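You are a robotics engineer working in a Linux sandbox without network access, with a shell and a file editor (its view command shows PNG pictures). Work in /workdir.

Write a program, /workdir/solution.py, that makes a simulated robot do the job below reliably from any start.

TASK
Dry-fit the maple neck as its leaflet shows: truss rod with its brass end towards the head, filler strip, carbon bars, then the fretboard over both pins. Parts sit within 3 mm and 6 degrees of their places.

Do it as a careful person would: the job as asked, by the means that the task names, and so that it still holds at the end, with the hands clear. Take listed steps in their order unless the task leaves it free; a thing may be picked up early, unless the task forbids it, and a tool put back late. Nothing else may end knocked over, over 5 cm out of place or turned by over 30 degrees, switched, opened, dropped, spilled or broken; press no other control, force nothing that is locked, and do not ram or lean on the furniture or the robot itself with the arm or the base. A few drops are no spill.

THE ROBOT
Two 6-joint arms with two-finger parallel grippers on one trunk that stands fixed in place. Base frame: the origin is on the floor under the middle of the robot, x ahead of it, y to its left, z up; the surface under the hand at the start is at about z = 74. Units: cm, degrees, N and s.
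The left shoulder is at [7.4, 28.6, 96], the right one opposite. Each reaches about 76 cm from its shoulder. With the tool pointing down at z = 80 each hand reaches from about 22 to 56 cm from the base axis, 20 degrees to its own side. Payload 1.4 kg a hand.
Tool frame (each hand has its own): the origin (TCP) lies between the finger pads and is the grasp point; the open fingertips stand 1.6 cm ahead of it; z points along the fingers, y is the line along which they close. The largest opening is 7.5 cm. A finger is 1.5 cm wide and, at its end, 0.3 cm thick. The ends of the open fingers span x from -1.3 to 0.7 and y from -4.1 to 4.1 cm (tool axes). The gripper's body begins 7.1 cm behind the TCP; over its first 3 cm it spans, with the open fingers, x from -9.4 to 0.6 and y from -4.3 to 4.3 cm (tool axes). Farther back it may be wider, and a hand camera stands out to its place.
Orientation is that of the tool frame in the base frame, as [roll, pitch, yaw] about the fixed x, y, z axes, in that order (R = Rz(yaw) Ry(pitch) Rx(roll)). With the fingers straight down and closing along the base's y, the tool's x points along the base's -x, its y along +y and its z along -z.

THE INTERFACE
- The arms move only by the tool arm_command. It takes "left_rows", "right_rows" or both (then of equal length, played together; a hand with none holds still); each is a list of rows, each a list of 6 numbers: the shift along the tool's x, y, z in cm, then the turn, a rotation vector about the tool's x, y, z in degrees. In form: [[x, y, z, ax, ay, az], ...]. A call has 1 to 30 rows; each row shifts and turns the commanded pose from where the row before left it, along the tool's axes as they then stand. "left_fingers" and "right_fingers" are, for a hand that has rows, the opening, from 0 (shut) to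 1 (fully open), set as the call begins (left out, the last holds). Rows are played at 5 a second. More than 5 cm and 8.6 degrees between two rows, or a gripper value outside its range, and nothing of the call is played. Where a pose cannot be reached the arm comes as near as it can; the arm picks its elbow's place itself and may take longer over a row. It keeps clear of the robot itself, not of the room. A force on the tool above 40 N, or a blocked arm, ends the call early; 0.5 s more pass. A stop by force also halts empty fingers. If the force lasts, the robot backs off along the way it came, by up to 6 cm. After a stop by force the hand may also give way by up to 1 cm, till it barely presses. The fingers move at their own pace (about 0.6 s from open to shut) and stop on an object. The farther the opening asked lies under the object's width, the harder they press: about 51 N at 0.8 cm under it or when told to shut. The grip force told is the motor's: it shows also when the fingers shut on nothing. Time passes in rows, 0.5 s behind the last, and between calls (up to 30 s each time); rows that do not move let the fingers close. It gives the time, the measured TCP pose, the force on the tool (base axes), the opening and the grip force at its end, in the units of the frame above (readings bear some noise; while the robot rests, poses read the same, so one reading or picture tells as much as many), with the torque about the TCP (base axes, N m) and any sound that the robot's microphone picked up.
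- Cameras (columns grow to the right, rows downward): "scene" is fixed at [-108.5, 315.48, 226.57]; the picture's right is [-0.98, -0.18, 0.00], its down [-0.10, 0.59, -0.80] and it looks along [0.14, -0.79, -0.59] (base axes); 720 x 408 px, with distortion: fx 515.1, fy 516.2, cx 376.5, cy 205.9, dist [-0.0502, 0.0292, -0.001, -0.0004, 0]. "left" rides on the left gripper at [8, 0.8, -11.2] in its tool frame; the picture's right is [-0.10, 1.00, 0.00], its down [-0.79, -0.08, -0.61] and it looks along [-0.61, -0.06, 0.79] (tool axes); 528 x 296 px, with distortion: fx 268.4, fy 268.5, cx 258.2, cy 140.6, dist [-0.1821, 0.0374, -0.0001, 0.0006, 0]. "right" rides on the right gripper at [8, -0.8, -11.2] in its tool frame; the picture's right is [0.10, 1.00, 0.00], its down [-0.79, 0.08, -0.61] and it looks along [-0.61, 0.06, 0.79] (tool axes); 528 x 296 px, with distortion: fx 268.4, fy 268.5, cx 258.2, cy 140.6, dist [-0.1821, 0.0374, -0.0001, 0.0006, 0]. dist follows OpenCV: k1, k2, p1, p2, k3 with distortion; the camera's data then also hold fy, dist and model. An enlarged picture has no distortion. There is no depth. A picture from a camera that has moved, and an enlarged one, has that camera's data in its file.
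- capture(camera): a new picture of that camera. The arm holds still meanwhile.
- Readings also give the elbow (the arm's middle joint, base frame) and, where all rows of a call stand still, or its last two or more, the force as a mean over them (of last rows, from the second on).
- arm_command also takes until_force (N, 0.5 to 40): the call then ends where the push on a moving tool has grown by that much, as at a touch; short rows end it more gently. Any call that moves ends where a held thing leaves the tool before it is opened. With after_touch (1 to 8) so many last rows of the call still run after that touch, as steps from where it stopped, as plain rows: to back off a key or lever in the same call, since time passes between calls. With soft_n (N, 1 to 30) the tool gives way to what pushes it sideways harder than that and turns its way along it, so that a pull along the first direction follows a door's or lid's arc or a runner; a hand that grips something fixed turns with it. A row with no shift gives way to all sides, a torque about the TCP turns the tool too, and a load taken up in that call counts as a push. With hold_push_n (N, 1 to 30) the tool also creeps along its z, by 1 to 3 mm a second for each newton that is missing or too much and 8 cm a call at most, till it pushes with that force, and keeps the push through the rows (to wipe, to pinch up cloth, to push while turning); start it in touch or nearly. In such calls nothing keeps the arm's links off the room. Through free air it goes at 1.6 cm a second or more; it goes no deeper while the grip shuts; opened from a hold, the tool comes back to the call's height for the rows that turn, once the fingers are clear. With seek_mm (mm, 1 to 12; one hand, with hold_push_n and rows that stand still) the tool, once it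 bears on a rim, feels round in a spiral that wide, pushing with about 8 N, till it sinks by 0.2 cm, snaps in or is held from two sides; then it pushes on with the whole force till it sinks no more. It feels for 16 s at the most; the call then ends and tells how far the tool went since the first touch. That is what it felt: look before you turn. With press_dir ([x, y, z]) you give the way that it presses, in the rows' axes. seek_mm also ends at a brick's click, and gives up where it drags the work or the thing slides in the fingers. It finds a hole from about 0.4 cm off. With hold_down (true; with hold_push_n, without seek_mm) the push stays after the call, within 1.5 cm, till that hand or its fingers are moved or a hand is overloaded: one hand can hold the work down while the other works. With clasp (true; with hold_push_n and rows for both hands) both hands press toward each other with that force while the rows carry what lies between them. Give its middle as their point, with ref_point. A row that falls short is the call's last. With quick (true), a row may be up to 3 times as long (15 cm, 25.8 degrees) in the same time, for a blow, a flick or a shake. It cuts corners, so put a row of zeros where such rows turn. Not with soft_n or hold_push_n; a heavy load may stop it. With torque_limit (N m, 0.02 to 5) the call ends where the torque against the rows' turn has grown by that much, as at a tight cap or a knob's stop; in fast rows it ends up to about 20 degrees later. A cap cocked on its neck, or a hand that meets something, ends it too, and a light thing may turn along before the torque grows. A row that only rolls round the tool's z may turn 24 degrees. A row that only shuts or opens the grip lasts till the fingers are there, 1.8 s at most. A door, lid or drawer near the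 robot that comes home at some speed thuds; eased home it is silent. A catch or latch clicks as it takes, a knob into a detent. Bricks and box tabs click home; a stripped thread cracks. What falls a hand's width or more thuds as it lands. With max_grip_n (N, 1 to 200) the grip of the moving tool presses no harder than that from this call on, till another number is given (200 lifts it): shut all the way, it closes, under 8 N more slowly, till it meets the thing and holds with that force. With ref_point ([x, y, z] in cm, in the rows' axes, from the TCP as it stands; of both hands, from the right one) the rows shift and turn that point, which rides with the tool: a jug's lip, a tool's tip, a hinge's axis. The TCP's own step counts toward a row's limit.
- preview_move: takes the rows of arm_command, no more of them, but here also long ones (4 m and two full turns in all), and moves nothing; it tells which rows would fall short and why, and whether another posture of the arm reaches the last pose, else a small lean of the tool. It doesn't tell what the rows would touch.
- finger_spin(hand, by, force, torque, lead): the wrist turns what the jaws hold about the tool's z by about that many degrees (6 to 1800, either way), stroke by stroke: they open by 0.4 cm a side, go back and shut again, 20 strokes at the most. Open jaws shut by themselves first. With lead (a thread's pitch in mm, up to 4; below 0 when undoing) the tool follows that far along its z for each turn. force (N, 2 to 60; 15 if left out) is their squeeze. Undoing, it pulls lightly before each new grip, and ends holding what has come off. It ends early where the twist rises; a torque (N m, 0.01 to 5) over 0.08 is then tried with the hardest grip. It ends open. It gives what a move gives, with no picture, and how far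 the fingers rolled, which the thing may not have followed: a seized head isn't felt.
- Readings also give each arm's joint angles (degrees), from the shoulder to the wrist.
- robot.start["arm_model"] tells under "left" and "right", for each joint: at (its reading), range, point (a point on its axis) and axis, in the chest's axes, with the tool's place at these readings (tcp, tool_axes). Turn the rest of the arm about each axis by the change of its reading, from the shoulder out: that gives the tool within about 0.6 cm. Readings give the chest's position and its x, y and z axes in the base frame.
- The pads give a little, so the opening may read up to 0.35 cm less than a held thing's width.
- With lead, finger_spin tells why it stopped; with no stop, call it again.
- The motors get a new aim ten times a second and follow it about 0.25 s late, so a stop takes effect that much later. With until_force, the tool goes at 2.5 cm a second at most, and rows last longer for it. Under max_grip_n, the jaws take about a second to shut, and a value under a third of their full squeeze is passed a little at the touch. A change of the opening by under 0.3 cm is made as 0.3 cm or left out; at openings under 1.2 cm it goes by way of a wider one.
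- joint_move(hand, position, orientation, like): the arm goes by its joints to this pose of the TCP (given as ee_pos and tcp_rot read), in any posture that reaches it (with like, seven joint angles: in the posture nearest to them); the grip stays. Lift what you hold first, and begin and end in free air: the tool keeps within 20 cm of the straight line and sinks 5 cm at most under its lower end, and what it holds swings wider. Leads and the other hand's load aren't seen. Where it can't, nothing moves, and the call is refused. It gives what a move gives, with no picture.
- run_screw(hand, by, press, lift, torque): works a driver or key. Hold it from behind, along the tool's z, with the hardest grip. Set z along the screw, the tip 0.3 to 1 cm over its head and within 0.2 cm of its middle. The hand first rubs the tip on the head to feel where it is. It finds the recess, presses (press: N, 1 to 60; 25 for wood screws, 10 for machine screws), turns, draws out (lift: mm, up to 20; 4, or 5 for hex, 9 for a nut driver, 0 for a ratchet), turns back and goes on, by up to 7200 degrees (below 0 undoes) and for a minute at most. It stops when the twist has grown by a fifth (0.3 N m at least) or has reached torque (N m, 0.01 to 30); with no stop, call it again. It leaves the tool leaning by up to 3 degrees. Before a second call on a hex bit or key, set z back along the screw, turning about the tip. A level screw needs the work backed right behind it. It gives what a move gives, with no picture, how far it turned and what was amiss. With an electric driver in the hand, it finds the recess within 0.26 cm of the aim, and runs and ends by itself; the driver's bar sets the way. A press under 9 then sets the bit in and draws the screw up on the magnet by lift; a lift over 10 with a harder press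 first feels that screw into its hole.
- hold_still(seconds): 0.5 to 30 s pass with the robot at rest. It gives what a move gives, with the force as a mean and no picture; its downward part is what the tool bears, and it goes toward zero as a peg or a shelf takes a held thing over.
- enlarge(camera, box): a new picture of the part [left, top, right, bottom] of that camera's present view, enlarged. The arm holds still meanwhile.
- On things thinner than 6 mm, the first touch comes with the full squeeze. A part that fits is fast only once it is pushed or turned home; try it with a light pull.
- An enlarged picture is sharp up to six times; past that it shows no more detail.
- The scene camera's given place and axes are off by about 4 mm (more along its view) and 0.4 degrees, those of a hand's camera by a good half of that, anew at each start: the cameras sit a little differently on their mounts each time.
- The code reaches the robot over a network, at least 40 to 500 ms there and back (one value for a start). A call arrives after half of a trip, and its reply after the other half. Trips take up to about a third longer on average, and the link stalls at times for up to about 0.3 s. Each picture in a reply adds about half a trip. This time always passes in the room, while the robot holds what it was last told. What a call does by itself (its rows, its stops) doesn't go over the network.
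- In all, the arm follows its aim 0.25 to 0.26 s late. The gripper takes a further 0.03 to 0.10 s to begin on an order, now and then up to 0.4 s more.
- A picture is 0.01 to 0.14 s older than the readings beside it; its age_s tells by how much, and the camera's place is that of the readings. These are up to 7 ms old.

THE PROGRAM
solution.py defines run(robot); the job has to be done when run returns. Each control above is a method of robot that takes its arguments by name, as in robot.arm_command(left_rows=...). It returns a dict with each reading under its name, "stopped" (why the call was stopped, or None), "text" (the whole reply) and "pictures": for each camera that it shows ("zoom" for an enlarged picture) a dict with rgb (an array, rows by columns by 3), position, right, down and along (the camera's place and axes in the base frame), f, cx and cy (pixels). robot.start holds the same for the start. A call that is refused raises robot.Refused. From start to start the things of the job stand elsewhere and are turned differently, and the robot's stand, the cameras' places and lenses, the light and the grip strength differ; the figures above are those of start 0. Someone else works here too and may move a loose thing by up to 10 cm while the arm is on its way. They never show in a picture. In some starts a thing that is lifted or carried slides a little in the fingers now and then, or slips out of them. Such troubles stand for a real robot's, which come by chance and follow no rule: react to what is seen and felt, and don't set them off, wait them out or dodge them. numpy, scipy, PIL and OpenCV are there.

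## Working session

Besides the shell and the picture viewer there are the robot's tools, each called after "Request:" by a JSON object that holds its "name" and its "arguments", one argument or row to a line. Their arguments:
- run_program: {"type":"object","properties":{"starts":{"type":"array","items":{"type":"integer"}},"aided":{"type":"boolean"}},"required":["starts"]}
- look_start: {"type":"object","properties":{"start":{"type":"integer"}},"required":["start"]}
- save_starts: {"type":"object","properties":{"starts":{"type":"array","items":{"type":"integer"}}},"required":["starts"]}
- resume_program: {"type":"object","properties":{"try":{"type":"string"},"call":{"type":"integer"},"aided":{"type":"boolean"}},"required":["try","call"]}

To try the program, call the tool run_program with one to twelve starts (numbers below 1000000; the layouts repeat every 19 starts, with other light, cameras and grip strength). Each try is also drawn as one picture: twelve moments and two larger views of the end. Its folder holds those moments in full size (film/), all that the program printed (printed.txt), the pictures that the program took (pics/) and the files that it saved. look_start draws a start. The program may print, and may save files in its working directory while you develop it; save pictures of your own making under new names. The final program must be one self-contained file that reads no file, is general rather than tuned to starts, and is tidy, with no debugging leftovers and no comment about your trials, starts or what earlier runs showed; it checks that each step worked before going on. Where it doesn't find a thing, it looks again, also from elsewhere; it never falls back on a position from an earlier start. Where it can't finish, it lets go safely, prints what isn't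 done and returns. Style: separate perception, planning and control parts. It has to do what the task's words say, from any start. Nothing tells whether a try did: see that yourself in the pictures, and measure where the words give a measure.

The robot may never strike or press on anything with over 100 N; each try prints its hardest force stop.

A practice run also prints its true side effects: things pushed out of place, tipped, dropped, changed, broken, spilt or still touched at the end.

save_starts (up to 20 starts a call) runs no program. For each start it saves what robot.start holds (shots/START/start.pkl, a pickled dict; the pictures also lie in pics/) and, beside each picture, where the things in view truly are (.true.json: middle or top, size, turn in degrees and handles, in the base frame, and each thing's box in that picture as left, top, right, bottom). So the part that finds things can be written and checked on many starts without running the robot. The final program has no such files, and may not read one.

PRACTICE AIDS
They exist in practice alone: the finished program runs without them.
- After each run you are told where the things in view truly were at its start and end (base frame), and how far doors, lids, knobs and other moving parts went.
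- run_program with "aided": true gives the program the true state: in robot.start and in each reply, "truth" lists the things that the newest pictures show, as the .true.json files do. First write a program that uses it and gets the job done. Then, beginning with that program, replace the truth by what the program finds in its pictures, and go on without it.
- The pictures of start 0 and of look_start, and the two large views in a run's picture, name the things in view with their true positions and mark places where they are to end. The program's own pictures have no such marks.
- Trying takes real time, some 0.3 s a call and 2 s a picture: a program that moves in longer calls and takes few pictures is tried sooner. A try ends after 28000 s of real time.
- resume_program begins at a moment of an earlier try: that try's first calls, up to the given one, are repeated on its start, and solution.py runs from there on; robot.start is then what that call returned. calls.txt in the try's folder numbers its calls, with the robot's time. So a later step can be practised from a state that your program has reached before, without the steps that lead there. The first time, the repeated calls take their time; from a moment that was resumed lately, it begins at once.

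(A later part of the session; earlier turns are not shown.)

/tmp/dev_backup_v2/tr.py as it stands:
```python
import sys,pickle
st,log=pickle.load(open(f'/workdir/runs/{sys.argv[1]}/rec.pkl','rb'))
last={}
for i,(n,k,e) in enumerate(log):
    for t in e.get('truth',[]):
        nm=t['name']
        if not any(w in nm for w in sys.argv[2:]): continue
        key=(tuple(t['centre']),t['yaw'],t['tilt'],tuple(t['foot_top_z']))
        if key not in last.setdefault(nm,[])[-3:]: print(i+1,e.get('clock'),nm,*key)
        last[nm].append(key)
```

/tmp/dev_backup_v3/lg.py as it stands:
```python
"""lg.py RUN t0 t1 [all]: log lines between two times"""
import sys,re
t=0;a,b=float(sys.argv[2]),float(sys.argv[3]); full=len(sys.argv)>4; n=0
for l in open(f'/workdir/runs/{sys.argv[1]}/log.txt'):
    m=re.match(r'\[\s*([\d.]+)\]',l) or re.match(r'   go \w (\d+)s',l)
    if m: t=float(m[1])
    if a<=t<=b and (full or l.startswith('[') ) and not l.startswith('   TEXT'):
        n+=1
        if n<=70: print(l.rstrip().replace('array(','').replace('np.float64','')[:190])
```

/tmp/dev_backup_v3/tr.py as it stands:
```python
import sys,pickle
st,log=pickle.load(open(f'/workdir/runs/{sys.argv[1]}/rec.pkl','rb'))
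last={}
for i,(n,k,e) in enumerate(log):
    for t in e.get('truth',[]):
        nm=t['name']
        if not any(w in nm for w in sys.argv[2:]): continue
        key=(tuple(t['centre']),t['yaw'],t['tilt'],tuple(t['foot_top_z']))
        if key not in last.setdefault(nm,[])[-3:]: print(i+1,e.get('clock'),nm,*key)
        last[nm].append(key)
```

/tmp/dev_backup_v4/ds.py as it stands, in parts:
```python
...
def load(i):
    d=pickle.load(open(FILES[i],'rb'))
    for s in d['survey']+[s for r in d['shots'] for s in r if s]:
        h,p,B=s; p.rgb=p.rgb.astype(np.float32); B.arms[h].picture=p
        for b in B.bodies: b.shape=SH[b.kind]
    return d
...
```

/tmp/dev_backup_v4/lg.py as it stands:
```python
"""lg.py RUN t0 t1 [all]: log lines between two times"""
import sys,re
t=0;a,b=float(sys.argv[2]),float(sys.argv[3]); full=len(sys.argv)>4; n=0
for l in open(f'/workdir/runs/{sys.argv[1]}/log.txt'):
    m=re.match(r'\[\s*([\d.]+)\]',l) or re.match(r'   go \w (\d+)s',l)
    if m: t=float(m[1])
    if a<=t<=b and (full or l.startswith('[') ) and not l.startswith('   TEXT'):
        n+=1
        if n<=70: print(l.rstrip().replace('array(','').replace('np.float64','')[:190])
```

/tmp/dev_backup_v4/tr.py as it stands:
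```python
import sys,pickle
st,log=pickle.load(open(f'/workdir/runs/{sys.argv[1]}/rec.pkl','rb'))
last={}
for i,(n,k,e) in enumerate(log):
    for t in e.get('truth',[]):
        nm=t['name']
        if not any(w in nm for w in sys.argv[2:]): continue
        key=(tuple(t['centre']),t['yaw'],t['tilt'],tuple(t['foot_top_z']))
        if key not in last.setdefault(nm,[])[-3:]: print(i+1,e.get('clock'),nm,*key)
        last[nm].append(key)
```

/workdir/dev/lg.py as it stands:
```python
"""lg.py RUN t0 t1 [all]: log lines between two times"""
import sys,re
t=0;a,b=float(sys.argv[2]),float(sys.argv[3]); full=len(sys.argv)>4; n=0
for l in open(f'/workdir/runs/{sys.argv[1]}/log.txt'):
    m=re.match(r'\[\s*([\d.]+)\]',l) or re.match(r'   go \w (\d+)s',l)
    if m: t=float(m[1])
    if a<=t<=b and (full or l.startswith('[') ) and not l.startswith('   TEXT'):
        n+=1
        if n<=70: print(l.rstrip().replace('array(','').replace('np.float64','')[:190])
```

```bash
cd /workdir; python3 dev/seat.py 059; python3 dev/lg.py 059_start248 88 120 all | cut -c1-220 | head -40; cat dev/c7_control.py
```

```text
238 rod(1.10 -0.00 76.3 t0 y0) str(-0.20 0.00 77.1 t0 y0) bar+(-0.10 1.40 76.9 t0 y0) bar-(0.10 -1.40 76.9 t180 y0)
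239 rod(1.20 -0.00 76.3 t0 y0) str(0.00 0.00 77.1 t0 y0) bar+(0.10 1.40 76.9 t0 y0) bar-(0.10 -1.40 76.9 t0 y0)
240 rod(1.20 -0.00 76.3 t0 y0) str(-0.20 0.00 77.1 t0 y0) bar+(-0.10 1.40 76.9 t0 y0) bar-(-0.10 -1.40 76.9 t0 y0)
241 rod(1.20 -0.00 76.3 t0 y0) str(-0.10 0.00 77.1 t0 y0) bar+(-0.10 1.40 76.9 t0 y0) bar-(-0.10 -1.40 76.9 t0 y0)
242 rod(1.10 -0.00 76.3 t0 y0) str(0.10 -0.00 77.1 t0 y0) bar+(0.00 1.40 76.9 t0 y0) bar-(-0.10 -1.40 76.9 t0 y0)
243 rod(1.10 -0.00 76.3 t0 y0) str(-0.20 0.00 77.1 t0 y0) bar+(-0.10 1.30 76.9 t0 y0) bar-(-0.10 -1.30 76.9 t0 y0)
244 rod(1.10 -0.00 76.3 t0 y0) str(-0.10 0.00 77.1 t0 y0) bar+(0.00 1.40 76.9 t0 y0) bar-(-0.10 -1.40 76.9 t0 y0)
245 rod(1.10 -0.00 76.3 t0 y0) str(-0.10 0.00 77.1 t0 y0) bar+(-0.10 1.40 76.9 t0 y0) bar-(-0.00 -1.30 76.9 t0 y0)
246 rod(1.10 -0.00 76.3 t0 y0) str(-0.20 0.00 77.1 t0 y0) bar+(-0.10 1.40 76.9 t0 y0) bar-(-0.10 -1.40 76.9 t0 y0)
247 rod(1.10 -0.00 76.3 t0 y0) str(-0.10 0.00 77.1 t0 y0) bar+(0.10 1.40 76.9 t0 y0) bar-(0.10 -1.30 76.9 t0 y0)
248 rod(1.20 -0.07 76.3 t0 y0) str(0.00 0.00 77.1 t0 y0) bar+(-0.07 1.34 76.9 t0 y0) bar-(-0.07 -1.34 76.9 t0 y0)
249 rod(1.10 -0.00 76.3 t0 y0) str(0.00 0.00 77.1 t0 y0) bar+(-0.10 1.40 76.9 t0 y0) bar-(-0.10 -1.40 76.9 t0 y0)
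   go r 89s #66 [ 20.8 -45.5  87.1] dq [-49.  -36.2  33.9 -14.1  -5.3  26.4] eq [ 0.  -0.9 -0.2  0.5 -0.2  0.1] e [0.07 0.01 0.34] F [2.7, -0.8, -0.3] gap 7.51
   pic 40 r z1.0 neck 383/0.97 |neck [0.11 0.09 0.1 ] [ 0.34 -0.5   0.23]
   pic 41 r z2.6 neck 359/0.99
[ 89.0]    colour r [-0.07  0.32]
[ 89.0] far wall rod 0.25 -0.7
[ 89.0] rims [(1.0), (1.0)]
[ 89.0] rod r there True proud [] []
   go l 93s #69 [26.8 -7.5 95.1] dq [ 18.1 -25.5  17.7  31.9   3.4   4.6] eq [ 0.   0.3 -0.1  0.4  0.2  0.1] e [-0.02  0.1  -0.19] F [0.9, -1.9, -0.3] gap 7.51
   pic 42 l z1.0 neck 205/0.99
   go r 98s #71 [ 19.7 -36.7  95.3] dq [ 37.2 -12.6 -10.6  39.3   5.7 -60. ] eq [ 0.3 -0.8  0.1  0.   0.2  0.1] e [-0.03  0.01  0.13] F [-0.3, -1.3, -1.9] gap 7.51
   pic 43 r z1.0 neck 159/1.00 fill 47/0.95 |neck [0.14 0.15 0.02] [ 0.3  -0.47 -0.02]
[ 97.9] candidates [(12.6, [ 25.2, -17.1,  75.8]))]
   pic 44 l z4.0 fill 122/0.87/0.00 fill 122/0.87/0.00
   pic 45 r z4.6 fill 52/1.00
   pic 46 l z3.6 fill 49/1.00
   pic 47 r z2.5 fill 15/1.00
[ 97.9] ends [{1}, set()]
   go l 101s #77 [ 27.2 -11.1  93.6] dq [  3.1  -1.6   7.5 -15.4   8.   16.3] eq [ 0.1  0.1  0.1  0.2  0.1 -0.1] e [-0.12  0.08 -0.15] F [2.2, -3.4, 0.6] gap 7.51
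   pic 48 l z1.0 neck 327/0.95 |neck [-0.05 -0.03  0.28] [ 0.28 -0.22 -0.  ]
   go r 106s #79 [ 19.6 -33.2  96.4] dq [-4.3 11.5 -9.3  2.5 -0.9 77.1] eq [-0.1  0.2  0.2  0.  -0.2 -0.2] e [-0.07  0.03 -0.1 ] F [0.1, 0.3, -1.0] gap 7.51
   pic 49 r z1.0 neck 239/1.00 fill 42/1.00
[106.1] candidates [(13.5, [ 26.5, -15.7,  75.8]))]
   pic 50 l z3.8
   pic 51 r z3.1 fill 63/1.00
   pic 52 l z3.1 fill 55/0.98
   pic 53 r z4.3 fill 17/1.00
[106.1] ends [set(), set()]
   go l 110s #85 [24.8 -6.1 96.6] dq [ -1.4   6.3 -18.9  31.   -8.2 -14.2] eq [-0.1  0.1  0.2 -0.4  0.  -0.1] e [ 0.1  -0.04 -0.18] F [-0.6, 1.4, -1.0] gap 7.51
   pic 54 l z1.0 neck 167/0.99
   go r 114s #88 [ 16.4 -35.6  95.4] dq [-12.2 -20.6  13.6   3.2 -13.7 -93.2] eq [ 3.4  4.8 -3.9 -1.2  4.  25.7] e [-0.01 -0.18  0.95] F [-0.2, 2.3, -0.5] gap 7.51
[114.1] TROUBLE the right arm did not finish a move: out of reach
   go l 118s #89 [28.  27.8 97.2] dq [-58.2 -37.2  47.   -3.8  -0.3   1.6] eq [ 0.2 -0.3  0.   0.1 -0.1  0.6] e [-0.04 -0.14  0.12] F [3.1, 0.0, 0.8] gap 7.51


# ======================================================================================
# Control: moving the arms and taking pictures
# ======================================================================================

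class Trouble(Exception):
    """A step did not work."""


class Cramped(Trouble):
    """The fingers had no room beside a part."""


class Driver:
    LAG = rad([0.3, 0.8, 0.42, 0.4, 0.58, 0.5])      # how far friction keeps each motor behind its command
    RUN_UP = rad([0.7, 1.0, 1.0, -1.0, 0.8, 0.8])     # a joint that always arrives this way always lags alike

    def __init__(self, robot, belief, planner):
        self.robot, self.belief, self.planner = robot, belief, planner
        self.command = {hand: belief.arms[hand].motors for hand in HANDS}
        self.goal = dict(self.command)
        self.droop = {hand: np.zeros(6) for hand in HANDS}  # what is added to the goal to get there
        self.bias = {hand: np.zeros(6) for hand in HANDS}   # how far the last precise move ended from its goal

    # ---- rows

    def play(self, hand, commands, **options):
        """Sends one row for each of these commanded postures."""
        for first in range(0, len(commands), 30):
            postures = np.array([self.command[hand], *commands[first:first + 30]])
            poses = self.belief.arms[hand].chain.forward(postures)
            steps = inverse(poses[:-1]) @ poses[1:]
            rows = np.c_[steps[:, :3, 3], np.degrees(turn_of(steps))].tolist()
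            try:
                reply = self.robot.arm_command(**{hand + "_rows": rows}, **options)
            except self.robot.Refused as refusal:
                self.goal[hand] = self.belief.joints(hand)
                raise Trouble(f"a move of the {hand} arm was refused: {refusal}") from refusal
            self.belief.read(reply)
            self.command[hand] = postures[-1]
            if reply["stopped"] or "out of reach" in reply["text"]:
                self.planner.guard_gap += 0.8 * ("meet the other arm" in reply["text"])
                self.planner.trunk_guard += 0.7 * ("meet the robot's body" in reply["text"])
                self.rebase(hand, reply)
                raise Trouble(f"the {hand} arm did not finish a move: {reply['stopped'] or 'out of reach'}")
        return reply

    def rebase(self, hand, reply):
        """After a move that was cut short, the command is set to where the arm is."""
        arm = self.belief.arms[hand]
        self.command[hand] = self.goal[hand] = arm.motors
        self.droop[hand], self.bias[hand], arm.side = np.zeros((3, 6))
        self.belief.shake(hand, 0, 2)
        try:
            self.belief.read(self.robot.joint_move(hand=hand, position=reply[hand + "_ee_pos"],
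                                                   orientation=reply[hand + "_tcp_rot"], like=reply[hand + "_joint angles"]))
        except self.robot.Refused:
            pass

    def follow(self, hand, postures, speed, opening=None, give=1.8):
        """Goes through the postures at about this speed (cm/s), leading each joint by its lag and its slack.

        The tool may end this far (give) from its goal, and a little farther with a load.
        """
        if np.isnan(postures).any():
            raise Trouble(f"the {hand} arm cannot reach far enough")
        arm = self.belief.arms[hand]
        commands = [self.command[hand]]
        for goal in postures:
            way = goal - self.goal[hand]
            arm.side = np.where(np.abs(way) > rad(0.04), np.sign(way), arm.side)
            end = goal + self.droop[hand] + (self.LAG + self.belief.state[arm.slack]) * arm.side
            start = commands[-1] + 0.8 * (end - way - commands[-1])  # the lead comes first, so that all joints start together
            poses = arm.chain.forward(np.linspace(start, end, 9))
            steps = inverse(poses[:-1]) @ poses[1:]
            length = 8 * np.linalg.norm([steps[:, :3, 3], 30 * turn_of(steps)], axis=2).max()
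            count = 2 + int(5 * length / speed)
            commands += list(start + np.outer(1 - np.cos(np.pi * np.arange(1, count + 1) / count), end - start) / 2)
            self.goal[hand] = goal
        options = {} if opening is None else {hand + "_fingers": min(opening / FULL_GAP, 1)}
        reply = self.play(hand, commands[1:] + commands[-1:], **options)
        short = inverse(arm.chain.forward(arm.motors)) @ arm.chain.forward(self.goal[hand])
        if max(np.linalg.norm(short[:3, 3]), 25 * np.linalg.norm(turn_of(short))) > give + bool(self.belief.held(hand)):
            self.rebase(hand, reply)
            raise Trouble(f"the {hand} arm was held back")

    def fingers(self, hand, opening):
        self.play(hand, [self.command[hand]] * 3, **{hand + "_fingers": min(opening / FULL_GAP, 1)})

    # ---- moves

    def travel(self, hand, joints, opening=None):
        """A move through free air; the other arm first gets out of the way if it has to."""
        route = self.planner.route(hand, joints)
        if route is None and not self.belief.held(other(hand)):
            self.make_way(other(hand), np.linspace(self.belief.joints(hand), joints, 6)[2:])
            route = self.planner.route(hand, joints)
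        if route is None:
            raise Trouble(f"the {hand} arm has no free way")
        self.follow(hand, route, 14, opening)

    def travel_to_any(self, hand, postures):
        """Goes to the first of these postures to which the way is free, and tells whether there was one."""
        for joints in postures[:25]:
            route = self.planner.route(hand, joints)
            if route is not None:
                self.follow(hand, route, 14, FULL_GAP)
                return True
        return False

    def make_way(self, hand, others):
        self.travel_to_any(hand, self.planner.out_of_the_way(hand, others))

    def approach(self, hand, joints, opening=None):
        """A precise move through free air, by way of a run-up. What is left of the error is made up the next time."""
        self.follow(hand, [joints - self.RUN_UP, joints], 4, opening)
        error = self.belief.joints(hand) - joints
        made_up = 0.5 * np.clip(error, -rad(1), rad(1))
        self.droop[hand] -= made_up
        self.goal[hand], self.bias[hand] = joints + made_up, error - made_up

    def lift(self, hand, height, opening=None):
        tool = self.belief.tool(hand)
        self.follow(hand, [self.planner.over(hand, tool, height)], 4, opening)

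    def lift_part(self, part, height):
        """Lifts a held part; one that lies under the trunk's beam is first drawn out from there."""
        hand, points = part.holder, apply(self.belief.pose(part), part.axis())
        tool, ahead = self.belief.tool(hand), BEAM_FRONT + 2.5 - points[:, 0].min()
        if ahead > 0 and points[:, 2].min() < BEAM.corners[:, 2].min():
            shifts = [(0, 0, 1.8), (ahead, 0, 2.2), (ahead, 0, height)]
            self.follow(hand, [self.planner.over(hand, frame(shift) @ tool, 0) for shift in shifts], 4)
        else:
            self.lift(hand, height)

    def step_by(self, hand, turns):
        """Goes through small joint turns. The arm may touch things meanwhile.

        The turns count from where each joint is; but one that was held back and is to go on keeps some of its lead.
        """
        stray, last = self.belief.joints(hand) - self.goal[hand] - self.bias[hand], turns[-1]
        pressing = (np.sign(last) == self.belief.arms[hand].side) & (stray * last < 0)
        kept = np.where(np.abs(last) < rad(0.04), stray, pressing * np.clip(stray, -rad(1.2), rad(1.2)))
        self.goal[hand] = self.goal[hand] + stray - kept
        self.follow(hand, self.goal[hand] + np.array(turns), 2.5, give=3)

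    def relax(self, hand):
        """Takes the command back to where the arm is, so that it presses on nothing."""
        self.goal[hand] = self.belief.joints(hand) - self.bias[hand]
        self.play(hand, list(np.linspace(self.command[hand], self.goal[hand] + self.droop[hand], 4)[1:]))

    # ---- pictures

    def shoot(self, control, hand, name, **options):
        try:
            return self.belief.take(hand, control(camera=hand, **options)["pictures"][name])
        except self.robot.Refused as refusal:
            raise Trouble(f"a picture of the {hand} camera was refused: {refusal}") from refusal

    def capture(self, hand):
        return self.shoot(self.robot.capture, hand, hand)

    def enlarge(self, hand, points):
        """A picture of the part of the view that holds these points; None if none of them is in view."""
        whole = self.belief.arms[hand].lens
        pixels = whole.project(apply(inverse(self.belief.camera(hand)), points))
        pixels = pixels[whole.contains(pixels)]
        if not len(pixels):
            return None
        low, high = pixels.min(axis=0), pixels.max(axis=0)
        size = whole.size * np.clip(((high - low + 12) / whole.size).max(), 1 / 5, 0.9)
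        corner = np.clip((low + high - size) / 2, 0, whole.size - size)
        return self.shoot(self.robot.enlarge, hand, "zoom", box=[int(value) for value in (*corner, *(corner + size))])
```

```bash
cd /workdir; python3 - <<'EOF'
import pickle,numpy as np
st,log=pickle.load(open('runs/059_start248/rec.pkl','rb'))
for i,(n,k,e) in enumerate(log):
    if n=='arm_command' and 'out of reach' in e['text']:
        print(i+1,len(k.get('right_rows',[])),e['text'][:900]); print(e['right_joint angles'],log[i-1][2]['right_joint angles'])
print([ (j['range']) for j in st['arm_model']['right']['joints']] if 'joints' in st['arm_model']['right'] else st['arm_model']['right'])
EOF
python3 dev/lg.py 059_start248 114 300 | cut -c1-200 | head -60
```

```text
87 18 clock: 113.3
left_ee_pos: [24.79, -6.13, 96.58]
left_tcp_rot: [-179.2, 7.5, 124.1]
left_ft_force: [-2.2, 2.1, -0.6]
left_torque: [-0.01, -0.06, 0.01]
left_finger_gap: 7.51
left_finger_force: 0.0
left_joint angles: [61.9, 34.3, 0.0, 62.3, 75.9, 90.0, 6.0]
left_elbow: [13.91, 15.1, 117.78]
right_ee_pos: [16.39, -35.54, 95.4]
right_tcp_rot: [177.2, 9.4, -135.7]
right_ft_force: [1.6, -0.1, 1.2]
right_torque: [-0.08, -0.02, -0.04]
right_finger_gap: 7.51
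right_finger_force: 0.0
right_joint angles: [-22.3, -32.6, 0.0, 132.6, 78.8, 80.2, -66.7]
right_elbow: [-5.31, -25.4, 118.21]
right hand out of reach, approached as far as the arm can: row 12 (row 12: the arm would meet the robot's body; short by 0.2 cm and 7.0 degrees)
right joints allow a turn about the tool's z of: [160.0, 0.0]
chest position: [-0.0, 0.01, 96.0]
chest axes: [[1.0, 0.0, 0.0], [0.0, 1.0, 0.0], [0.0, 0.0, 1.0]]
[114.1] TROUBLE the right arm did not finish a move: out of reach
[131.4] candidates [(0.93, [ 24.9, -17.4,  75.8]))]
[146.9]    votes 7.972759246826172
[146.9]    section 0 [ 29.9  -12.5   75.54] [ 19.39 -21.76  75.22] 8.0
[150.5]    attitudes [25.2]
[154.2] examined [1, None] False [ 23.65 -17.91  75.68] -1
[164.4] candidates [(0.77, [ 26.5, -15.8,  75.8]))]
[178.8]    votes 4.777703285217285
[188.3] TROUBLE the right arm did not finish a move: out of reach
[205.7] candidates [(0.94, [ 24.6, -17.4,  75.8]))]
[227.2]    votes 8.114645957946777
[227.2]    section -90 [ 29.61 -12.49  75.3 ] [ 19.52 -22.21  75.54] 8.1
[230.9]    attitudes [24.]
[234.5] examined [1, None] False [ 24.24 -17.57  75.77] -2
[244.5] candidates [(0.78, [ 26.4, -15.8,  75.8]))]
[256.8]    votes 3.924365997314453
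[262.3] candidates [(0.89, [ 26.5, -15.8,  75.8]))]
[282.2]    votes 11.996268272399902
[282.2]    section -90 [ 31.6  -10.98  75.58] [ 21.33 -20.5   75.5 ] 12.0
[286.6]    attitudes [30.8]
[293.8] examined [3, 2] False [ 26.53 -15.69  75.79] -2
[293.8] filler strip right [ 26.53 -15.69  75.79] grip [-0.32  0.    1.43] [ -0. -10.   0.]Traceback (most recent call last):
  File "<stdin>", line 5, in <module>
KeyError: 'right_joint angles'
```

```bash
cd /workdir; cat dev/c8_survey.py
```

```text
# ======================================================================================
# Looking round: where the neck and the parts are
# ======================================================================================

class Scout:
    def __init__(self, belief, planner, driver, neck):
        self.belief, self.planner, self.driver, self.neck = belief, planner, driver, neck
        self.aligned = set()  # the hands whose cameras have been measured against the neck

    # ---- single pictures

    def look(self, hand, bodies=(), at=None):
        """Takes a picture, enlarged round the points at if given, and fits the neck and these bodies in it."""
        picture = self.driver.capture(hand) if at is None else self.driver.enlarge(hand, at)
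        if picture is None:
            return [None] * len(bodies)
        if hand not in self.aligned:
            self.align(self.neck_guesses(hand))
        else:
            self.sight(hand, self.neck, 0.75)
        return [None if body.fitted else self.sight(hand, body, 0.6) for body in bodies]

    def sight(self, hand, body, enough):
        """What the last picture shows of the body. If it seems to be absent, the arm's play may have jumped."""
        verdict, before = self.belief.observe(hand, body, enough), self.belief.saved()
        if verdict == ABSENT and body.holder is None and self.belief.match(hand, body).count >= 30:
            self.belief.shake(hand, 0.5, 3)
            verdict = self.belief.observe(hand, body, max(enough, 0.75))
            if verdict == ABSENT and body is not self.neck:
                self.belief.restore(before)
        return verdict

    def magnify(self, hand, body, end):
        """What an enlarged picture shows of one end of the body."""
        if self.driver.enlarge(hand, apply(self.belief.pose(body), body.end_patch(end, 8))) is None:
            return None
        return self.belief.observe(hand, body, 0.7)

    def view(self, hands, targets, bearings, distance, elevation):
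        """Brings one of these hands to where it sees the targets from such a side, and takes a picture. Gives that hand."""
        for hand in hands:
            postures = self.planner.viewpoints(hand, targets, bearings, self.belief.joints(other(hand)), distance, elevation)
            if self.driver.travel_to_any(hand, postures):
                self.look(hand)
                return hand
        return None

    def overlook(self, hands, targets, turn=0.0):
        """A view from high up on the robot's side."""
        return self.view(hands, targets, [heading(self.belief.pose(self.neck)) - self.planner.outward() * np.pi / 2 + turn], 34, 65)

    # ---- the neck

    def find_neck(self):
        """Finds the neck in pictures from high up, and with it the first measure of each arm's errors."""
        tips = {hand: [self.belief.match(hand, self.belief.arms[hand].tips)] for hand in HANDS}
        unmeasured = self.belief.saved()
        for lean, facing in ((22, 0), (22, 35), (22, -35), (8, 0), (35, 0)):
            for hand, side in (("left", 1), ("right", -1)):
                joints = self.planner.posture(hand, frame((31, 15 * side, 101), pointing_down(rad(facing), rad(lean))))
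                self.driver.travel_to_any(hand, [joints])
                self.driver.enlarge(hand, apply(self.belief.tool(hand), self.belief.arms[hand].tips.shape.points))
                tips[hand].append(self.belief.match(hand, self.belief.arms[hand].tips))
                self.driver.capture(hand)
                tips[hand].append(self.belief.match(hand, self.belief.arms[hand].tips))
            self.align([guess for hand in HANDS for guess in self.neck_guesses(hand)])
            if self.aligned and self.confirms_neck():
                break
            self.belief.restore(unmeasured)
            self.neck.anchor, self.aligned = None, set()
        else:
            raise Trouble("the neck was not found")
        for hand in HANDS:
            best = max(filter(None, tips[hand]), key=lambda samples: samples.weights.sum())
            self.belief.absorb(hand, self.belief.arms[hand].tips, best)

    def neck_guesses(self, hand):
        """Places all over the hand's last picture at which the neck's edges fit."""
        picture, camera, hidden = self.belief.arms[hand].picture, self.belief.camera(hand), self.belief.hider(hand)
        view, guesses = TopView(TABLE_Z + NECK_HEIGHT), []
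        view.add(picture, camera, hidden)
        for pose in candidates(view, "neck"):
            for turned, along in itertools.product((pose, reversed_pose(pose)), np.arange(-12, 13, 3)):
                guess = turned @ frame(along * X_AXIS)
                sight = np.r_[0.06 * (inverse(guess) @ camera)[:3, 3], 0, 0, 0]  # its distance is in doubt too
                doubt = np.diag(np.r_[1.2, 0.15, 0.3, rad([3, 3, 1])] ** 2) + np.outer(sight, sight)
                samples = fit_shape(picture, self.neck.shape, inverse(camera) @ guess, doubt, hidden)[1]
                if samples is not None and samples.quality > 0.86 and samples.end_quality > 0.6:
                    guesses.append((hand, guess, samples))
        return guesses

    def align(self, guesses):
        """Takes in the best guess of each hand that agrees with what is known of the neck."""
        for hand, guess, samples in sorted(guesses, key=lambda item: -item[2].evidence):
            if self.neck.anchor is None:
                self.belief.put(self.neck, guess, (5, 3, 0.03, 0.02, 0.02, 6))
            near = inverse(self.belief.pose(self.neck)) @ guess
            if hand not in self.aligned and near[0, 0] > 0.95 and np.hypot(*near[:2, 3]) < 10:
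                self.belief.absorb(hand, self.neck, samples)
                self.aligned.add(hand)

    def confirms_neck(self):
        """Whether both hands' cameras find the neck, and both of its ends hold up in enlarged pictures."""
        def stretch(end):
            return apply(self.belief.pose(self.neck), [(end * x, 0, 0) for x in (17, 24, 5)])

        left_end = np.sign(self.belief.pose(self.neck)[1, 0])
        for hand, end in zip(HANDS, (left_end, -left_end)):
            for turn in rad([0, 30, -30]):
                if hand not in self.aligned:
                    self.overlook([hand], stretch(end), turn)
        if len(self.aligned) < 2:
            return False
        for hands, end in zip((HANDS, HANDS[::-1]), (left_end, -left_end)):
            if not any(self.magnify(hand, self.neck, end) == WHOLE for hand in hands):
                hand = self.overlook(hands, stretch(end))
                if hand is None or self.magnify(hand, self.neck, end) != WHOLE:
                    return False
        return True

    # ---- the parts

    def find(self, part):
        """Looks for the part, from several places if need be: first where it got lost, or on its side of the neck."""
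        usual = first = 11 if part.kind == "board" else -16
        if part.last_place is not None:
            first = np.clip(self.planner.outward() * apply(inverse(self.belief.pose(self.neck)), part.last_place)[1], -18, 11)
        for outward, turn in ((first, 0), (usual + 6, 25), (usual - 6, -25), (0, 0)):
            views = self.survey(outward, rad(turn))
            if self.identify_fallen(part, views) if part.disturbed else self.identify(part, views):
                return
            part.anchor = None
        raise Trouble(f"the {part.name} was not found")

    def survey(self, outward, turn):
        """Views from above, for things on the rests and on the neck, of the table this far outward of the neck."""
        neck, y = self.belief.pose(self.neck), self.planner.outward() * outward
        stretches = [apply(neck, [(x, y + aside, -1.5) for x, aside in zip(xs, (0, 0, 0, 0, -4, 4))])
                     for xs in ((-8, -14, -22, 2, -10, -10), (14, 20, 27, 4, 16, 16))]
        views, posted = [TopView(TABLE_Z + floor + TopView.OVER_FLOOR) for floor in (REST_HEIGHT, NECK_HEIGHT)], []
        for hands, targets in zip((HANDS, HANDS[::-1]), sorted(stretches, key=lambda points: -points[0, 1])):
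            hand = self.overlook(hands, targets, turn)
            posted.append(hand)
            for view in views if hand else ():
                view.add(self.belief.arms[hand].picture, self.belief.camera(hand), self.belief.hider(hand))
        for hand in HANDS:
            if hand not in posted:
                self.look(hand)
        return views

    def places(self, part, view, kind):
        """Poses at which the view may show the part, each with the share of it that lies over the neck or its jig."""
        neck = self.belief.pose(self.neck)
        for pose in candidates(view, kind, neck[:3, 0]):
            x, y, _ = np.abs(apply(inverse(neck) @ pose, part.axis())).T
            yield raised(pose, part.height - TopView.OVER_FLOOR), np.mean((x < NECK_LENGTH / 2) & (y < JIG_HALF_WIDTH + 0.6))

    def identify(self, part, views):
        """Takes the best place on a rest that enlarged pictures bear out, if any."""
        doubt, rated = (0.6, 0.35, 0.03, 0.5, 0.05, 1), []
        for pose, share in self.places(part, views[0], part.kind):
            self.belief.put(part, pose, doubt)
            matches = [(hand, self.belief.match(hand, part)) for hand in HANDS]
            matches = [(hand, samples) for hand, samples in matches if samples is not None and samples.quality > 0.6]
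            if matches and share < 0.3:
                rated.append((sum(samples.evidence for _, samples in matches), pose, matches))
        say('candidates', [(round(float(score), 1), pose[:3, 3].round(1)) for score, pose, *_ in rated])
        for _, pose, matches in sorted(rated, key=lambda item: -item[0])[:3]:
            self.belief.put(part, pose, doubt)
            if self.confirms(part, *max(matches, key=lambda match: match[1].evidence)):
                return True
        return False

    def identify_fallen(self, part, views):
        """The same for a part that may lie anyhow, also on the neck. Its colour and its last place rate the places."""
        rated = []
        for view in views:
            for pose, share in self.places(part, view, "fallen board" if part.kind == "board" else part.kind):
                score = view.resemblance(part.kind, pose, part.length)
                if score > 0.3 and (share > 0 or view is views[0]):
                    distance = 0 if part.last_place is None else np.linalg.norm(pose[:2, 3] - part.last_place[:2])
                    rated.append((score - distance / (15 if part.kind == "bar" else 70), pose))  # both bars look alike
        say('candidates', [(round(float(score), 2), pose[:3, 3].round(1)) for score, pose in rated])
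        for _, pose in sorted(rated, key=lambda item: -item[0])[:3]:
            if self.examine(part, pose):
                return True
            part.anchor = None
            part.set_overturned(False)
        return False

    def confirms(self, part, hand, samples):
        """Takes in these matches if enlarged pictures of the part's ends bear them out."""
        before = self.belief.saved()
        self.belief.absorb(hand, part, samples)
        ends = [{self.magnify(hand, part, end) for hand in HANDS} - {None, SIDES} for end in (-1, 1)]
        say('ends', ends)
        if any(ends) and all(WHOLE in verdicts for verdicts in ends if verdicts):
            return True
        self.belief.restore(before)
        return False

    def nearest_hands(self, point):
        return sorted(HANDS, key=lambda hand: np.linalg.norm(self.belief.arms[hand].chain.points[0] - point))

    def section_of(self, part, pose):
        """Looks at a fallen part from the near side, from above and from the far side. Gives its middle's pose, or None."""
        belief = self.belief
        targets, far = apply(pose, np.outer((0, 7, -7, 10, -10), X_AXIS)), -np.sign(inverse(pose)[1, 3])
        sections = [CrossSection(part, frame((*target[:2], TABLE_Z), heading(pose) * Z_AXIS)) for target in targets[[2, 1]]]
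        for bearings, elevation in (([-90], 35), ([-90], 70), ([60, 120], 60)):
            hand = self.view(self.nearest_hands(targets[0]), targets, heading(pose) + far * rad(bearings), 24, elevation)
            table = table_colour(np.log(belief.arms[hand].picture.rgb[::2, ::2] + 10)) if hand else None
            for section in sections if table is not None else ():
                picture = self.driver.enlarge(hand, section.points(section.places[50::50, [0, -1]].ravel(), [[-2], [2]]).reshape(-1, 3))
                if picture is not None:
                    section.add(picture, belief.camera(hand), belief.hider(hand, [self.neck]), table)
        for section in sections:
            section.keep_out_of(self.neck.shape.solids, belief.pose(self.neck))
        return sections[0].joined(sections[1])

    def examine(self, part, pose):
        """Finds out how a fallen part lies near this pose, and tells whether its ends bear that out."""
        belief, middle, verdicts = self.belief, self.section_of(part, pose), []
        if middle is None:
            return False
        ways = attitudes(part, middle)
        for end in (-1, 1):
            targets = apply(middle, end * (part.length / 2 - np.array([[1], [-2], [-4], [6], [11]])) * X_AXIS)
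            hand = self.view(self.nearest_hands(targets[0]), targets, heading(middle) + (end < 0) * np.pi + rad([60, -60]), 23, 55)
            if hand is None:
                continue
            shots = [belief.arms[hand].picture, self.driver.enlarge(hand, apply(middle, part.end_patch(end, 10)))]
            if not verdicts:
                self.choose_attitude(part, ways, hand, shots)
            verdicts.append([belief.observe(hand, part, 0.6) for _ in belief.recall(hand, shots)][-1])
        say('examined', verdicts, part.overturned, belief.pose(part)[:3, 3], round(np.degrees(roll_of(belief.pose(part)))))
        return WHOLE in verdicts and ABSENT not in verdicts

    def choose_attitude(self, part, ways, hand, shots):
        """Puts the part down in the one of these ways that fits the hand's pictures best."""
        belief, before, scores = self.belief, self.belief.saved(), []

        def put(overturned, middle):
            belief.restore(before)
            part.set_overturned(overturned)
            belief.put(part, middle @ frame(part.height / 2 * Z_AXIS), (1, 0.1 + 0.03 * part.width, 0.1 + 0.05 * part.width, 4, 0.8, 0.6))

        for way in ways:
            put(*way)
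            for _ in belief.recall(hand, shots):
                belief.observe(hand, part, 0.6)
            scores.append(sum(samples.evidence for samples in filter(None, [belief.match(hand, part) for _ in belief.recall(hand, shots)])))
        say('   attitudes', np.round(scores, 1))
        put(*ways[np.argmax(scores)])

    def shows_brass(self, hand, rod, end):
        """Whether the hand's last picture shows brass beyond the steel at this end of the rod; None if wood is in the way."""
        picture = self.belief.arms[hand].picture
        x, z = grid(SLEEVE_X + end * (NUT_X - SLEEVE_X + np.linspace(-0.6, 0.6, 5)), np.linspace(-0.8, -0.1, 8))
        points = np.c_[x, 0 * x, z] + np.array([-2.5, 0, 2.5])[:, None, None] * Y_AXIS
        pixels = picture.project(apply(inverse(self.belief.camera(hand)) @ self.belief.pose(rod), points))
        left, middle, right = np.percentile(np.log(picture.colours(pixels) + 10) @ YELLOWER, 70, axis=1)
        table = np.percentile(np.log(picture.rgb[::4, ::4] + 10) @ YELLOWER, 30)
        say('brass', end, np.array([left, middle, right, table]))
        return True if middle > min(left, right) + 0.3 else False if middle < table + 0.25 else None

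    # ---- strips in their channels, by the hand's last picture

    def neck_colours(self, hand, xs, ys, z):
        """The colours at a grid of points in the neck's axes, and for each x whether its points are in sight."""
        x, y = grid(xs, ys)
        points = apply(inverse(self.belief.camera(hand)) @ self.belief.pose(self.neck), np.c_[x, y, 0 * x + z])
        picture = self.belief.arms[hand].picture
        pixels = picture.project(points)
        seen = picture.contains(pixels, 2) & ~self.belief.hider(hand)(points)
        return picture.colours(pixels).reshape(len(xs), -1, 3), seen.reshape(len(xs), -1).all(axis=1)

    def channel_tint(self, hand, strip, aside=0.0):
        """The log colour in the strip's channel, this far beside its middle, as against the wood on both sides."""
        colours, seen = self.neck_colours(hand, np.arange(-17, 17.1, 0.5), strip.seat[1] + np.array([aside, -0.69, 0.69]), 0)
        return np.median([1, -0.5, -0.5] @ np.log(colours[seen] + 3), axis=0) if seen.sum() >= 5 else np.full(3, np.nan)

    def shows_in_channel(self, hand, strip):
        """Whether the strip's colour fills its channel; None if the channel is out of sight."""
        red, green, blue = self.channel_tint(hand, strip)
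        say('   colour', hand[0], np.round([red - green, blue - red], 2))
        if np.isnan(red):
            return None
        return red - green > 0.27 if strip.kind == "filler" else blue - red > (0.3 if strip.kind == "rod" else 0.12)

    def shows_from_above(self, hand, rod):
        """Whether the rod lies in its channel, which is so deep that this takes a view from straight above."""
        neck = self.belief.pose(self.neck)
        _, y, z = apply(inverse(neck), self.belief.camera(hand)[:3, 3])
        if abs(y) < 0.25 * z:
            self.look(hand)
            if self.shows_in_channel(hand, rod):
                return True
        targets = apply(neck, np.outer((0, 6, -6, 12, -12), X_AXIS))
        hand = self.view([hand, other(hand)], targets, heading(neck) + rad([0, 180]), 20, 75)
        return bool(hand and self.shows_in_channel(hand, rod))

    def lies_flush(self, hand, strip):
        """A strip that stands out hides one rim of its channel. The rod lies so deep that the far wall shows over it."""
        _, y, z = (inverse(self.belief.pose(self.neck)) @ self.belief.camera(hand))[:3, 3]
        red, _, blue = self.channel_tint(hand, strip, -0.2 * np.sign(y))
        say('far wall', strip.kind, round(blue - red, 2), round(y / z, 2))
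        if strip.kind == "rod" and abs(y) > 0.45 * z and blue - red > 0.8:
            return False
        samples = self.belief.match(hand, self.neck)
        if samples is None:
            return True
        aside = samples.shape.points[samples.index, 1] - strip.seat[1]
        rims = [samples.matched(samples.long & (np.abs(side * aside - 0.33) < 0.1)) for side in (-1, 1)]
        say('rims', rims)
        return not any(rim < 0.6 for rim in rims)

    def slide_in_channel(self, hand, filler, end):
        """How far the filler has slid toward the head, by where its red stops at this end; NaN if that does not show."""
        slides = np.arange(-1.5, 2, 0.02)
        colours, seen = self.neck_colours(hand, filler.seat[0] + end * filler.length / 2 + slides, (-0.15, 0, 0.15), filler.seat[2])
        red = colours.mean(axis=1) @ REDDER
        falls = end * (red[:-6] - red[6:]) * seen[:-6] * seen[6:]
        say('slide', end, 'at %.2f fall %.1f of %.1f second %.1f' % (slides[3 + falls.argmax()], falls.max(), red.max(), falls[np.abs(np.arange(len(falls)) - falls.argmax()) > 10].max()), seen.mean())
        return slides[3 + falls.argmax()] if seen[np.abs(slides) < 0.7].all() and falls.max() > 3 else np.nan
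```

```bash
cd /workdir; grep -h "TROUBLE" runs/0{3[5-9],4[0-9],5[0389]}_start*/printed.txt 2>/dev/null | sed 's/^\[[^]]*\] //; s/row [0-9]*/row N/g' | cut -c1-110 | sort | uniq -c | sort -rn | head -30; grep -l "no longer where" runs/*/printed.txt | head -20
```

```text
     32 TROUBLE dropped
     21 TROUBLE the fretboard is out of reach
     12 TROUBLE the right arm did not finish a move: stopped in row N (right hand): the held thing left the tool; the 
      9 TROUBLE the left arm has no free way
      9 TROUBLE the fretboard was not found
      5 TROUBLE the truss rod lies otherwise than it seemed
      5 TROUBLE the truss rod is out of reach
      3 TROUBLE the truss rod did not go into its channel
      3 TROUBLE the second carbon bar lies otherwise than it seemed
      3 TROUBLE the second carbon bar is no longer where it was
      3 TROUBLE the right arm did not finish a move: out of reach
      3 TROUBLE the left arm did not finish a move: stopped in row N (left hand): the held thing left the tool; the co
      2 TROUBLE the second carbon bar did not go into its channel
      2 TROUBLE the fingers did not get to the truss rod
      2 TROUBLE the fingers did not get to the fretboard
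      1 TROUBLE the truss rod lies on its side
      1 TROUBLE the truss rod is not in the fingers
      1 TROUBLE the second carbon bar was not found
      1 TROUBLE the second carbon bar is out of reach
      1 TROUBLE the fretboard is no longer where it was
      1 TROUBLE the first carbon bar is not in the fingers
      1 TROUBLE the filler strip was not found
runs/013_start1/printed.txt
runs/014_start0/printed.txt
runs/014_start2/printed.txt
runs/014_start5/printed.txt
runs/015_start5/printed.txt
runs/018_start18/printed.txt
runs/023_start36/printed.txt
runs/023_start37/printed.txt
runs/025_start37/printed.txt
runs/027_start33/printed.txt
runs/028_start37/printed.txt
runs/029_start0/printed.txt
runs/033_start94/printed.txt
runs/047_start218/printed.txt
runs/048_start1/printed.txt
runs/048_start10/printed.txt
runs/055_start1/printed.txt
runs/055_start6/printed.txt
runs/057_start13/printed.txt
```

```bash
cd /workdir; python3 dev/lg.py 059_start238 28 45 all | cut -c1-200 | head -30; python3 dev/tr.py 059_start238 truss | head -40
```

```text
   go l 29s #18 [30.6 -0.  86. ] dq [-10.6  29.6  -4.7 -29.3  -1.5  -7.8] eq [ 0.1  0.2 -0.  -0.   0.3  0.2] e [ 0.    0.01 -0.12] F [1.3, -0.6, 1.0] gap 7.5
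   pic 13 l z1.0 neck 257/0.99 rod 96/0.95/0.85 |rod [ 0.17 -0.11 -0.02] [ 0.14 -0.    0.06]
   pic 14 r z1.0 neck 180/0.98 rod 50/1.00 |neck [-0.01  0.17  0.05] [-0.18 -0.26  0.11]
   pic 15 l z2.6 neck 44/1.00 rod 155/0.99/0.96
[ 28.9] see [3, 2, 3]
[ 28.9] brass -1 [0.01 0.02 0.02 0.01]
   go r 32s #22 [ 31.6 -23.2  78.6] dq [ -0.    6.1   4.  -11.1   0.1  -0.1] eq [-0.1  0.4 -0.1  0.2  0.1 -0. ] e [-0.07 -0.08 -0.12] F [-0.3, -1.4, 1.3] gap 2.86
   pic 16 r z2.3 rod 65/1.00
[ 32.2] grasp miss [0.18 0.03 1.38]
   go r 34s #24 [ 31.5 -23.1  77.3] dq [ 0.1  2.3  1.  -3.7 -0.1 -0. ] eq [ 0.2 -0.4  0.3  0.   0.2  0.1] e [-0.09 -0.    0.1 ] F [0.0, -1.3, 1.7] gap 2.86
   pic 17 r z2.1 rod 65/1.00
[ 34.5] grasp miss [ 0.08 -0.04  0.08]
[ 36.1] thickness 0.63
   pic 18 r z2.2 rod 55/1.00
   go r 40s #29 [ 31.8 -23.4  83.2] dq [-0.2 -9.4 -5.  14.5 -0.  -0.2] eq [-0.4 -0.1 -0.1 -0.1 -0.  -0.4] e [ 0.23 -0.1   0.06] F [-0.1, -0.9, 0.7] gap 0.0
[ 40.0] TROUBLE the right arm did not finish a move: stopped in row 10 (right hand): the held thing left the tool; the commanded pose is now the measured one
   go l 44s #30 [29.2 27.7 97.3] dq [-47.6 -18.8  -6.1  46.8 -13.9 -27.3] eq [-0.3  0.  -0.5  0.  -0.5 -0.6] e [0.21 0.02 0.18] F [0.7, -1.2, -1.5] gap 7.5
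1 2.7 truss rod (31.8, -23.0, 75.7) -95.0 0 (75.2, 76.1)
26 36.1 truss rod (31.7, -23.0, 75.7) -95.0 0 (75.2, 76.2)
28 39.2 truss rod (32.4, -23.2, 76.0) -95.0 0 (75.5, 76.4)
66 99.0 truss rod (32.5, -23.2, 76.0) -95.0 0 (75.5, 76.4)
68 101.9 truss rod (33.4, -23.2, 75.5) -94.0 90 (75.1, 75.9)
107 158.0 truss rod (33.1, -23.1, 75.5) -93.0 90 (75.1, 75.9)
109 160.3 truss rod (33.1, -23.1, 75.5) -93.0 90 (75.0, 75.9)
113 165.8 truss rod (33.1, -23.1, 75.5) -93.0 90 (75.1, 75.9)
117 170.0 truss rod (33.3, -23.1, 75.5) -94.0 90 (75.0, 75.9)
118 172.9 truss rod (33.3, -23.1, 75.5) -94.0 90 (75.1, 75.9)
153 230.9 truss rod (33.4, -23.2, 75.5) -94.0 91 (75.1, 75.9)
154 234.0 truss rod (33.4, -23.2, 75.5) -94.0 90 (75.1, 75.9)
190 286.8 truss rod (33.2, -23.3, 81.3) -94.0 91 (80.7, 81.9)
192 None truss rod (33.2, -23.3, 81.3) -94.0 90 (80.7, 81.9)
195 293.6 truss rod (33.3, -23.3, 81.3) -94.0 90 (80.7, 82.0)
196 298.9 truss rod (39.0, 20.0, 86.0) -47.0 37 (85.0, 87.0)
199 306.2 truss rod (38.9, 20.0, 86.0) -47.0 37 (85.0, 87.1)
201 None truss rod (38.9, 20.0, 86.0) -46.0 37 (85.0, 87.1)
202 310.0 truss rod (38.9, 20.1, 86.0) -46.0 37 (85.0, 87.1)
210 319.4 truss rod (38.9, 20.2, 86.0) -46.0 37 (85.0, 87.1)
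212 321.6 truss rod (38.9, 20.2, 86.1) -46.0 37 (85.0, 87.1)
214 323.3 truss rod (39.0, 20.2, 86.0) -47.0 37 (84.8, 87.2)
215 324.9 truss rod (38.9, 20.3, 85.9) -47.0 36 (84.9, 86.9)
216 328.0 truss rod (38.9, 20.3, 85.8) -47.0 36 (84.9, 86.7)
218 334.9 truss rod (38.9, 20.3, 85.8) -47.0 36 (85.0, 86.6)
219 335.7 truss rod (38.9, 20.3, 85.8) -47.0 36 (85.0, 86.5)
220 340.4 truss rod (43.8, -16.2, 82.5) -89.0 3 (81.7, 83.3)
221 343.1 truss rod (43.9, -16.3, 82.5) -89.0 3 (81.7, 83.3)
225 346.2 truss rod (43.6, -16.2, 79.0) -89.0 4 (78.2, 79.7)
227 None truss rod (43.6, -16.2, 78.9) -89.0 4 (78.2, 79.7)
228 349.2 truss rod (43.5, -16.4, 78.8) -90.0 3 (78.1, 79.6)
231 352.1 truss rod (43.7, -16.5, 78.8) -90.0 4 (78.0, 79.6)
233 None truss rod (43.6, -16.5, 78.8) -90.0 4 (78.0, 79.6)
234 355.0 truss rod (44.0, -16.4, 78.9) -90.0 3 (78.0, 79.8)
237 361.0 truss rod (43.8, -16.6, 77.9) -90.0 3 (77.4, 78.4)
240 363.4 truss rod (43.6, -16.3, 79.5) -90.0 4 (78.6, 80.3)
241 None truss rod (43.6, -16.3, 79.5) -90.0 4 (78.7, 80.3)
243 366.4 truss rod (43.8, -16.6, 78.9) -90.0 2 (78.0, 79.7)
246 368.3 truss rod (43.9, -16.4, 78.9) -90.0 3 (77.8, 80.1)
249 370.1 truss rod (44.0, -16.6, 79.0) -90.0 3 (77.7, 80.3)
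```

```bash
cd /workdir; cat > dev/moved.py <<'EOF'
import sys,pickle,glob,numpy as np
for r in sys.argv[1:]:
  for d in sorted(glob.glob(f'/workdir/runs/{r}_start*')):
    try: st,log=pickle.load(open(d+'/rec.pkl','rb'))
    except Exception as e: continue
    first={};out=[];gripped=0
    last={}
    for i,(_,k,e) in enumerate([(0,0,st)]+log):
        T=e.get('truth') or []
        names=[t['name'] for t in T]
        for t in T:
            nm=t['name']
            if any(w in nm for w in('bushing','tuner','carbon')): continue
            c=np.array(t['centre'])
            if nm in last and np.linalg.norm(c-last[nm])>1.5 and abs(c[2]-last[nm][2])<0.15 and c[2]<76 : out.append((nm,i,(c-last[nm]).round(1).tolist()))
            last[nm]=c
    if out: print(d[-12:],out[:3])
EOF
python3 dev/moved.py 053 058 059 047 052 051
```

```text
s/052_start5 [('fretboard rest', 265, [1.8, 0.1, 0.0])]
s/052_start8 [('fretboard rest', 278, [1.9, 0.0, 0.0])]
```

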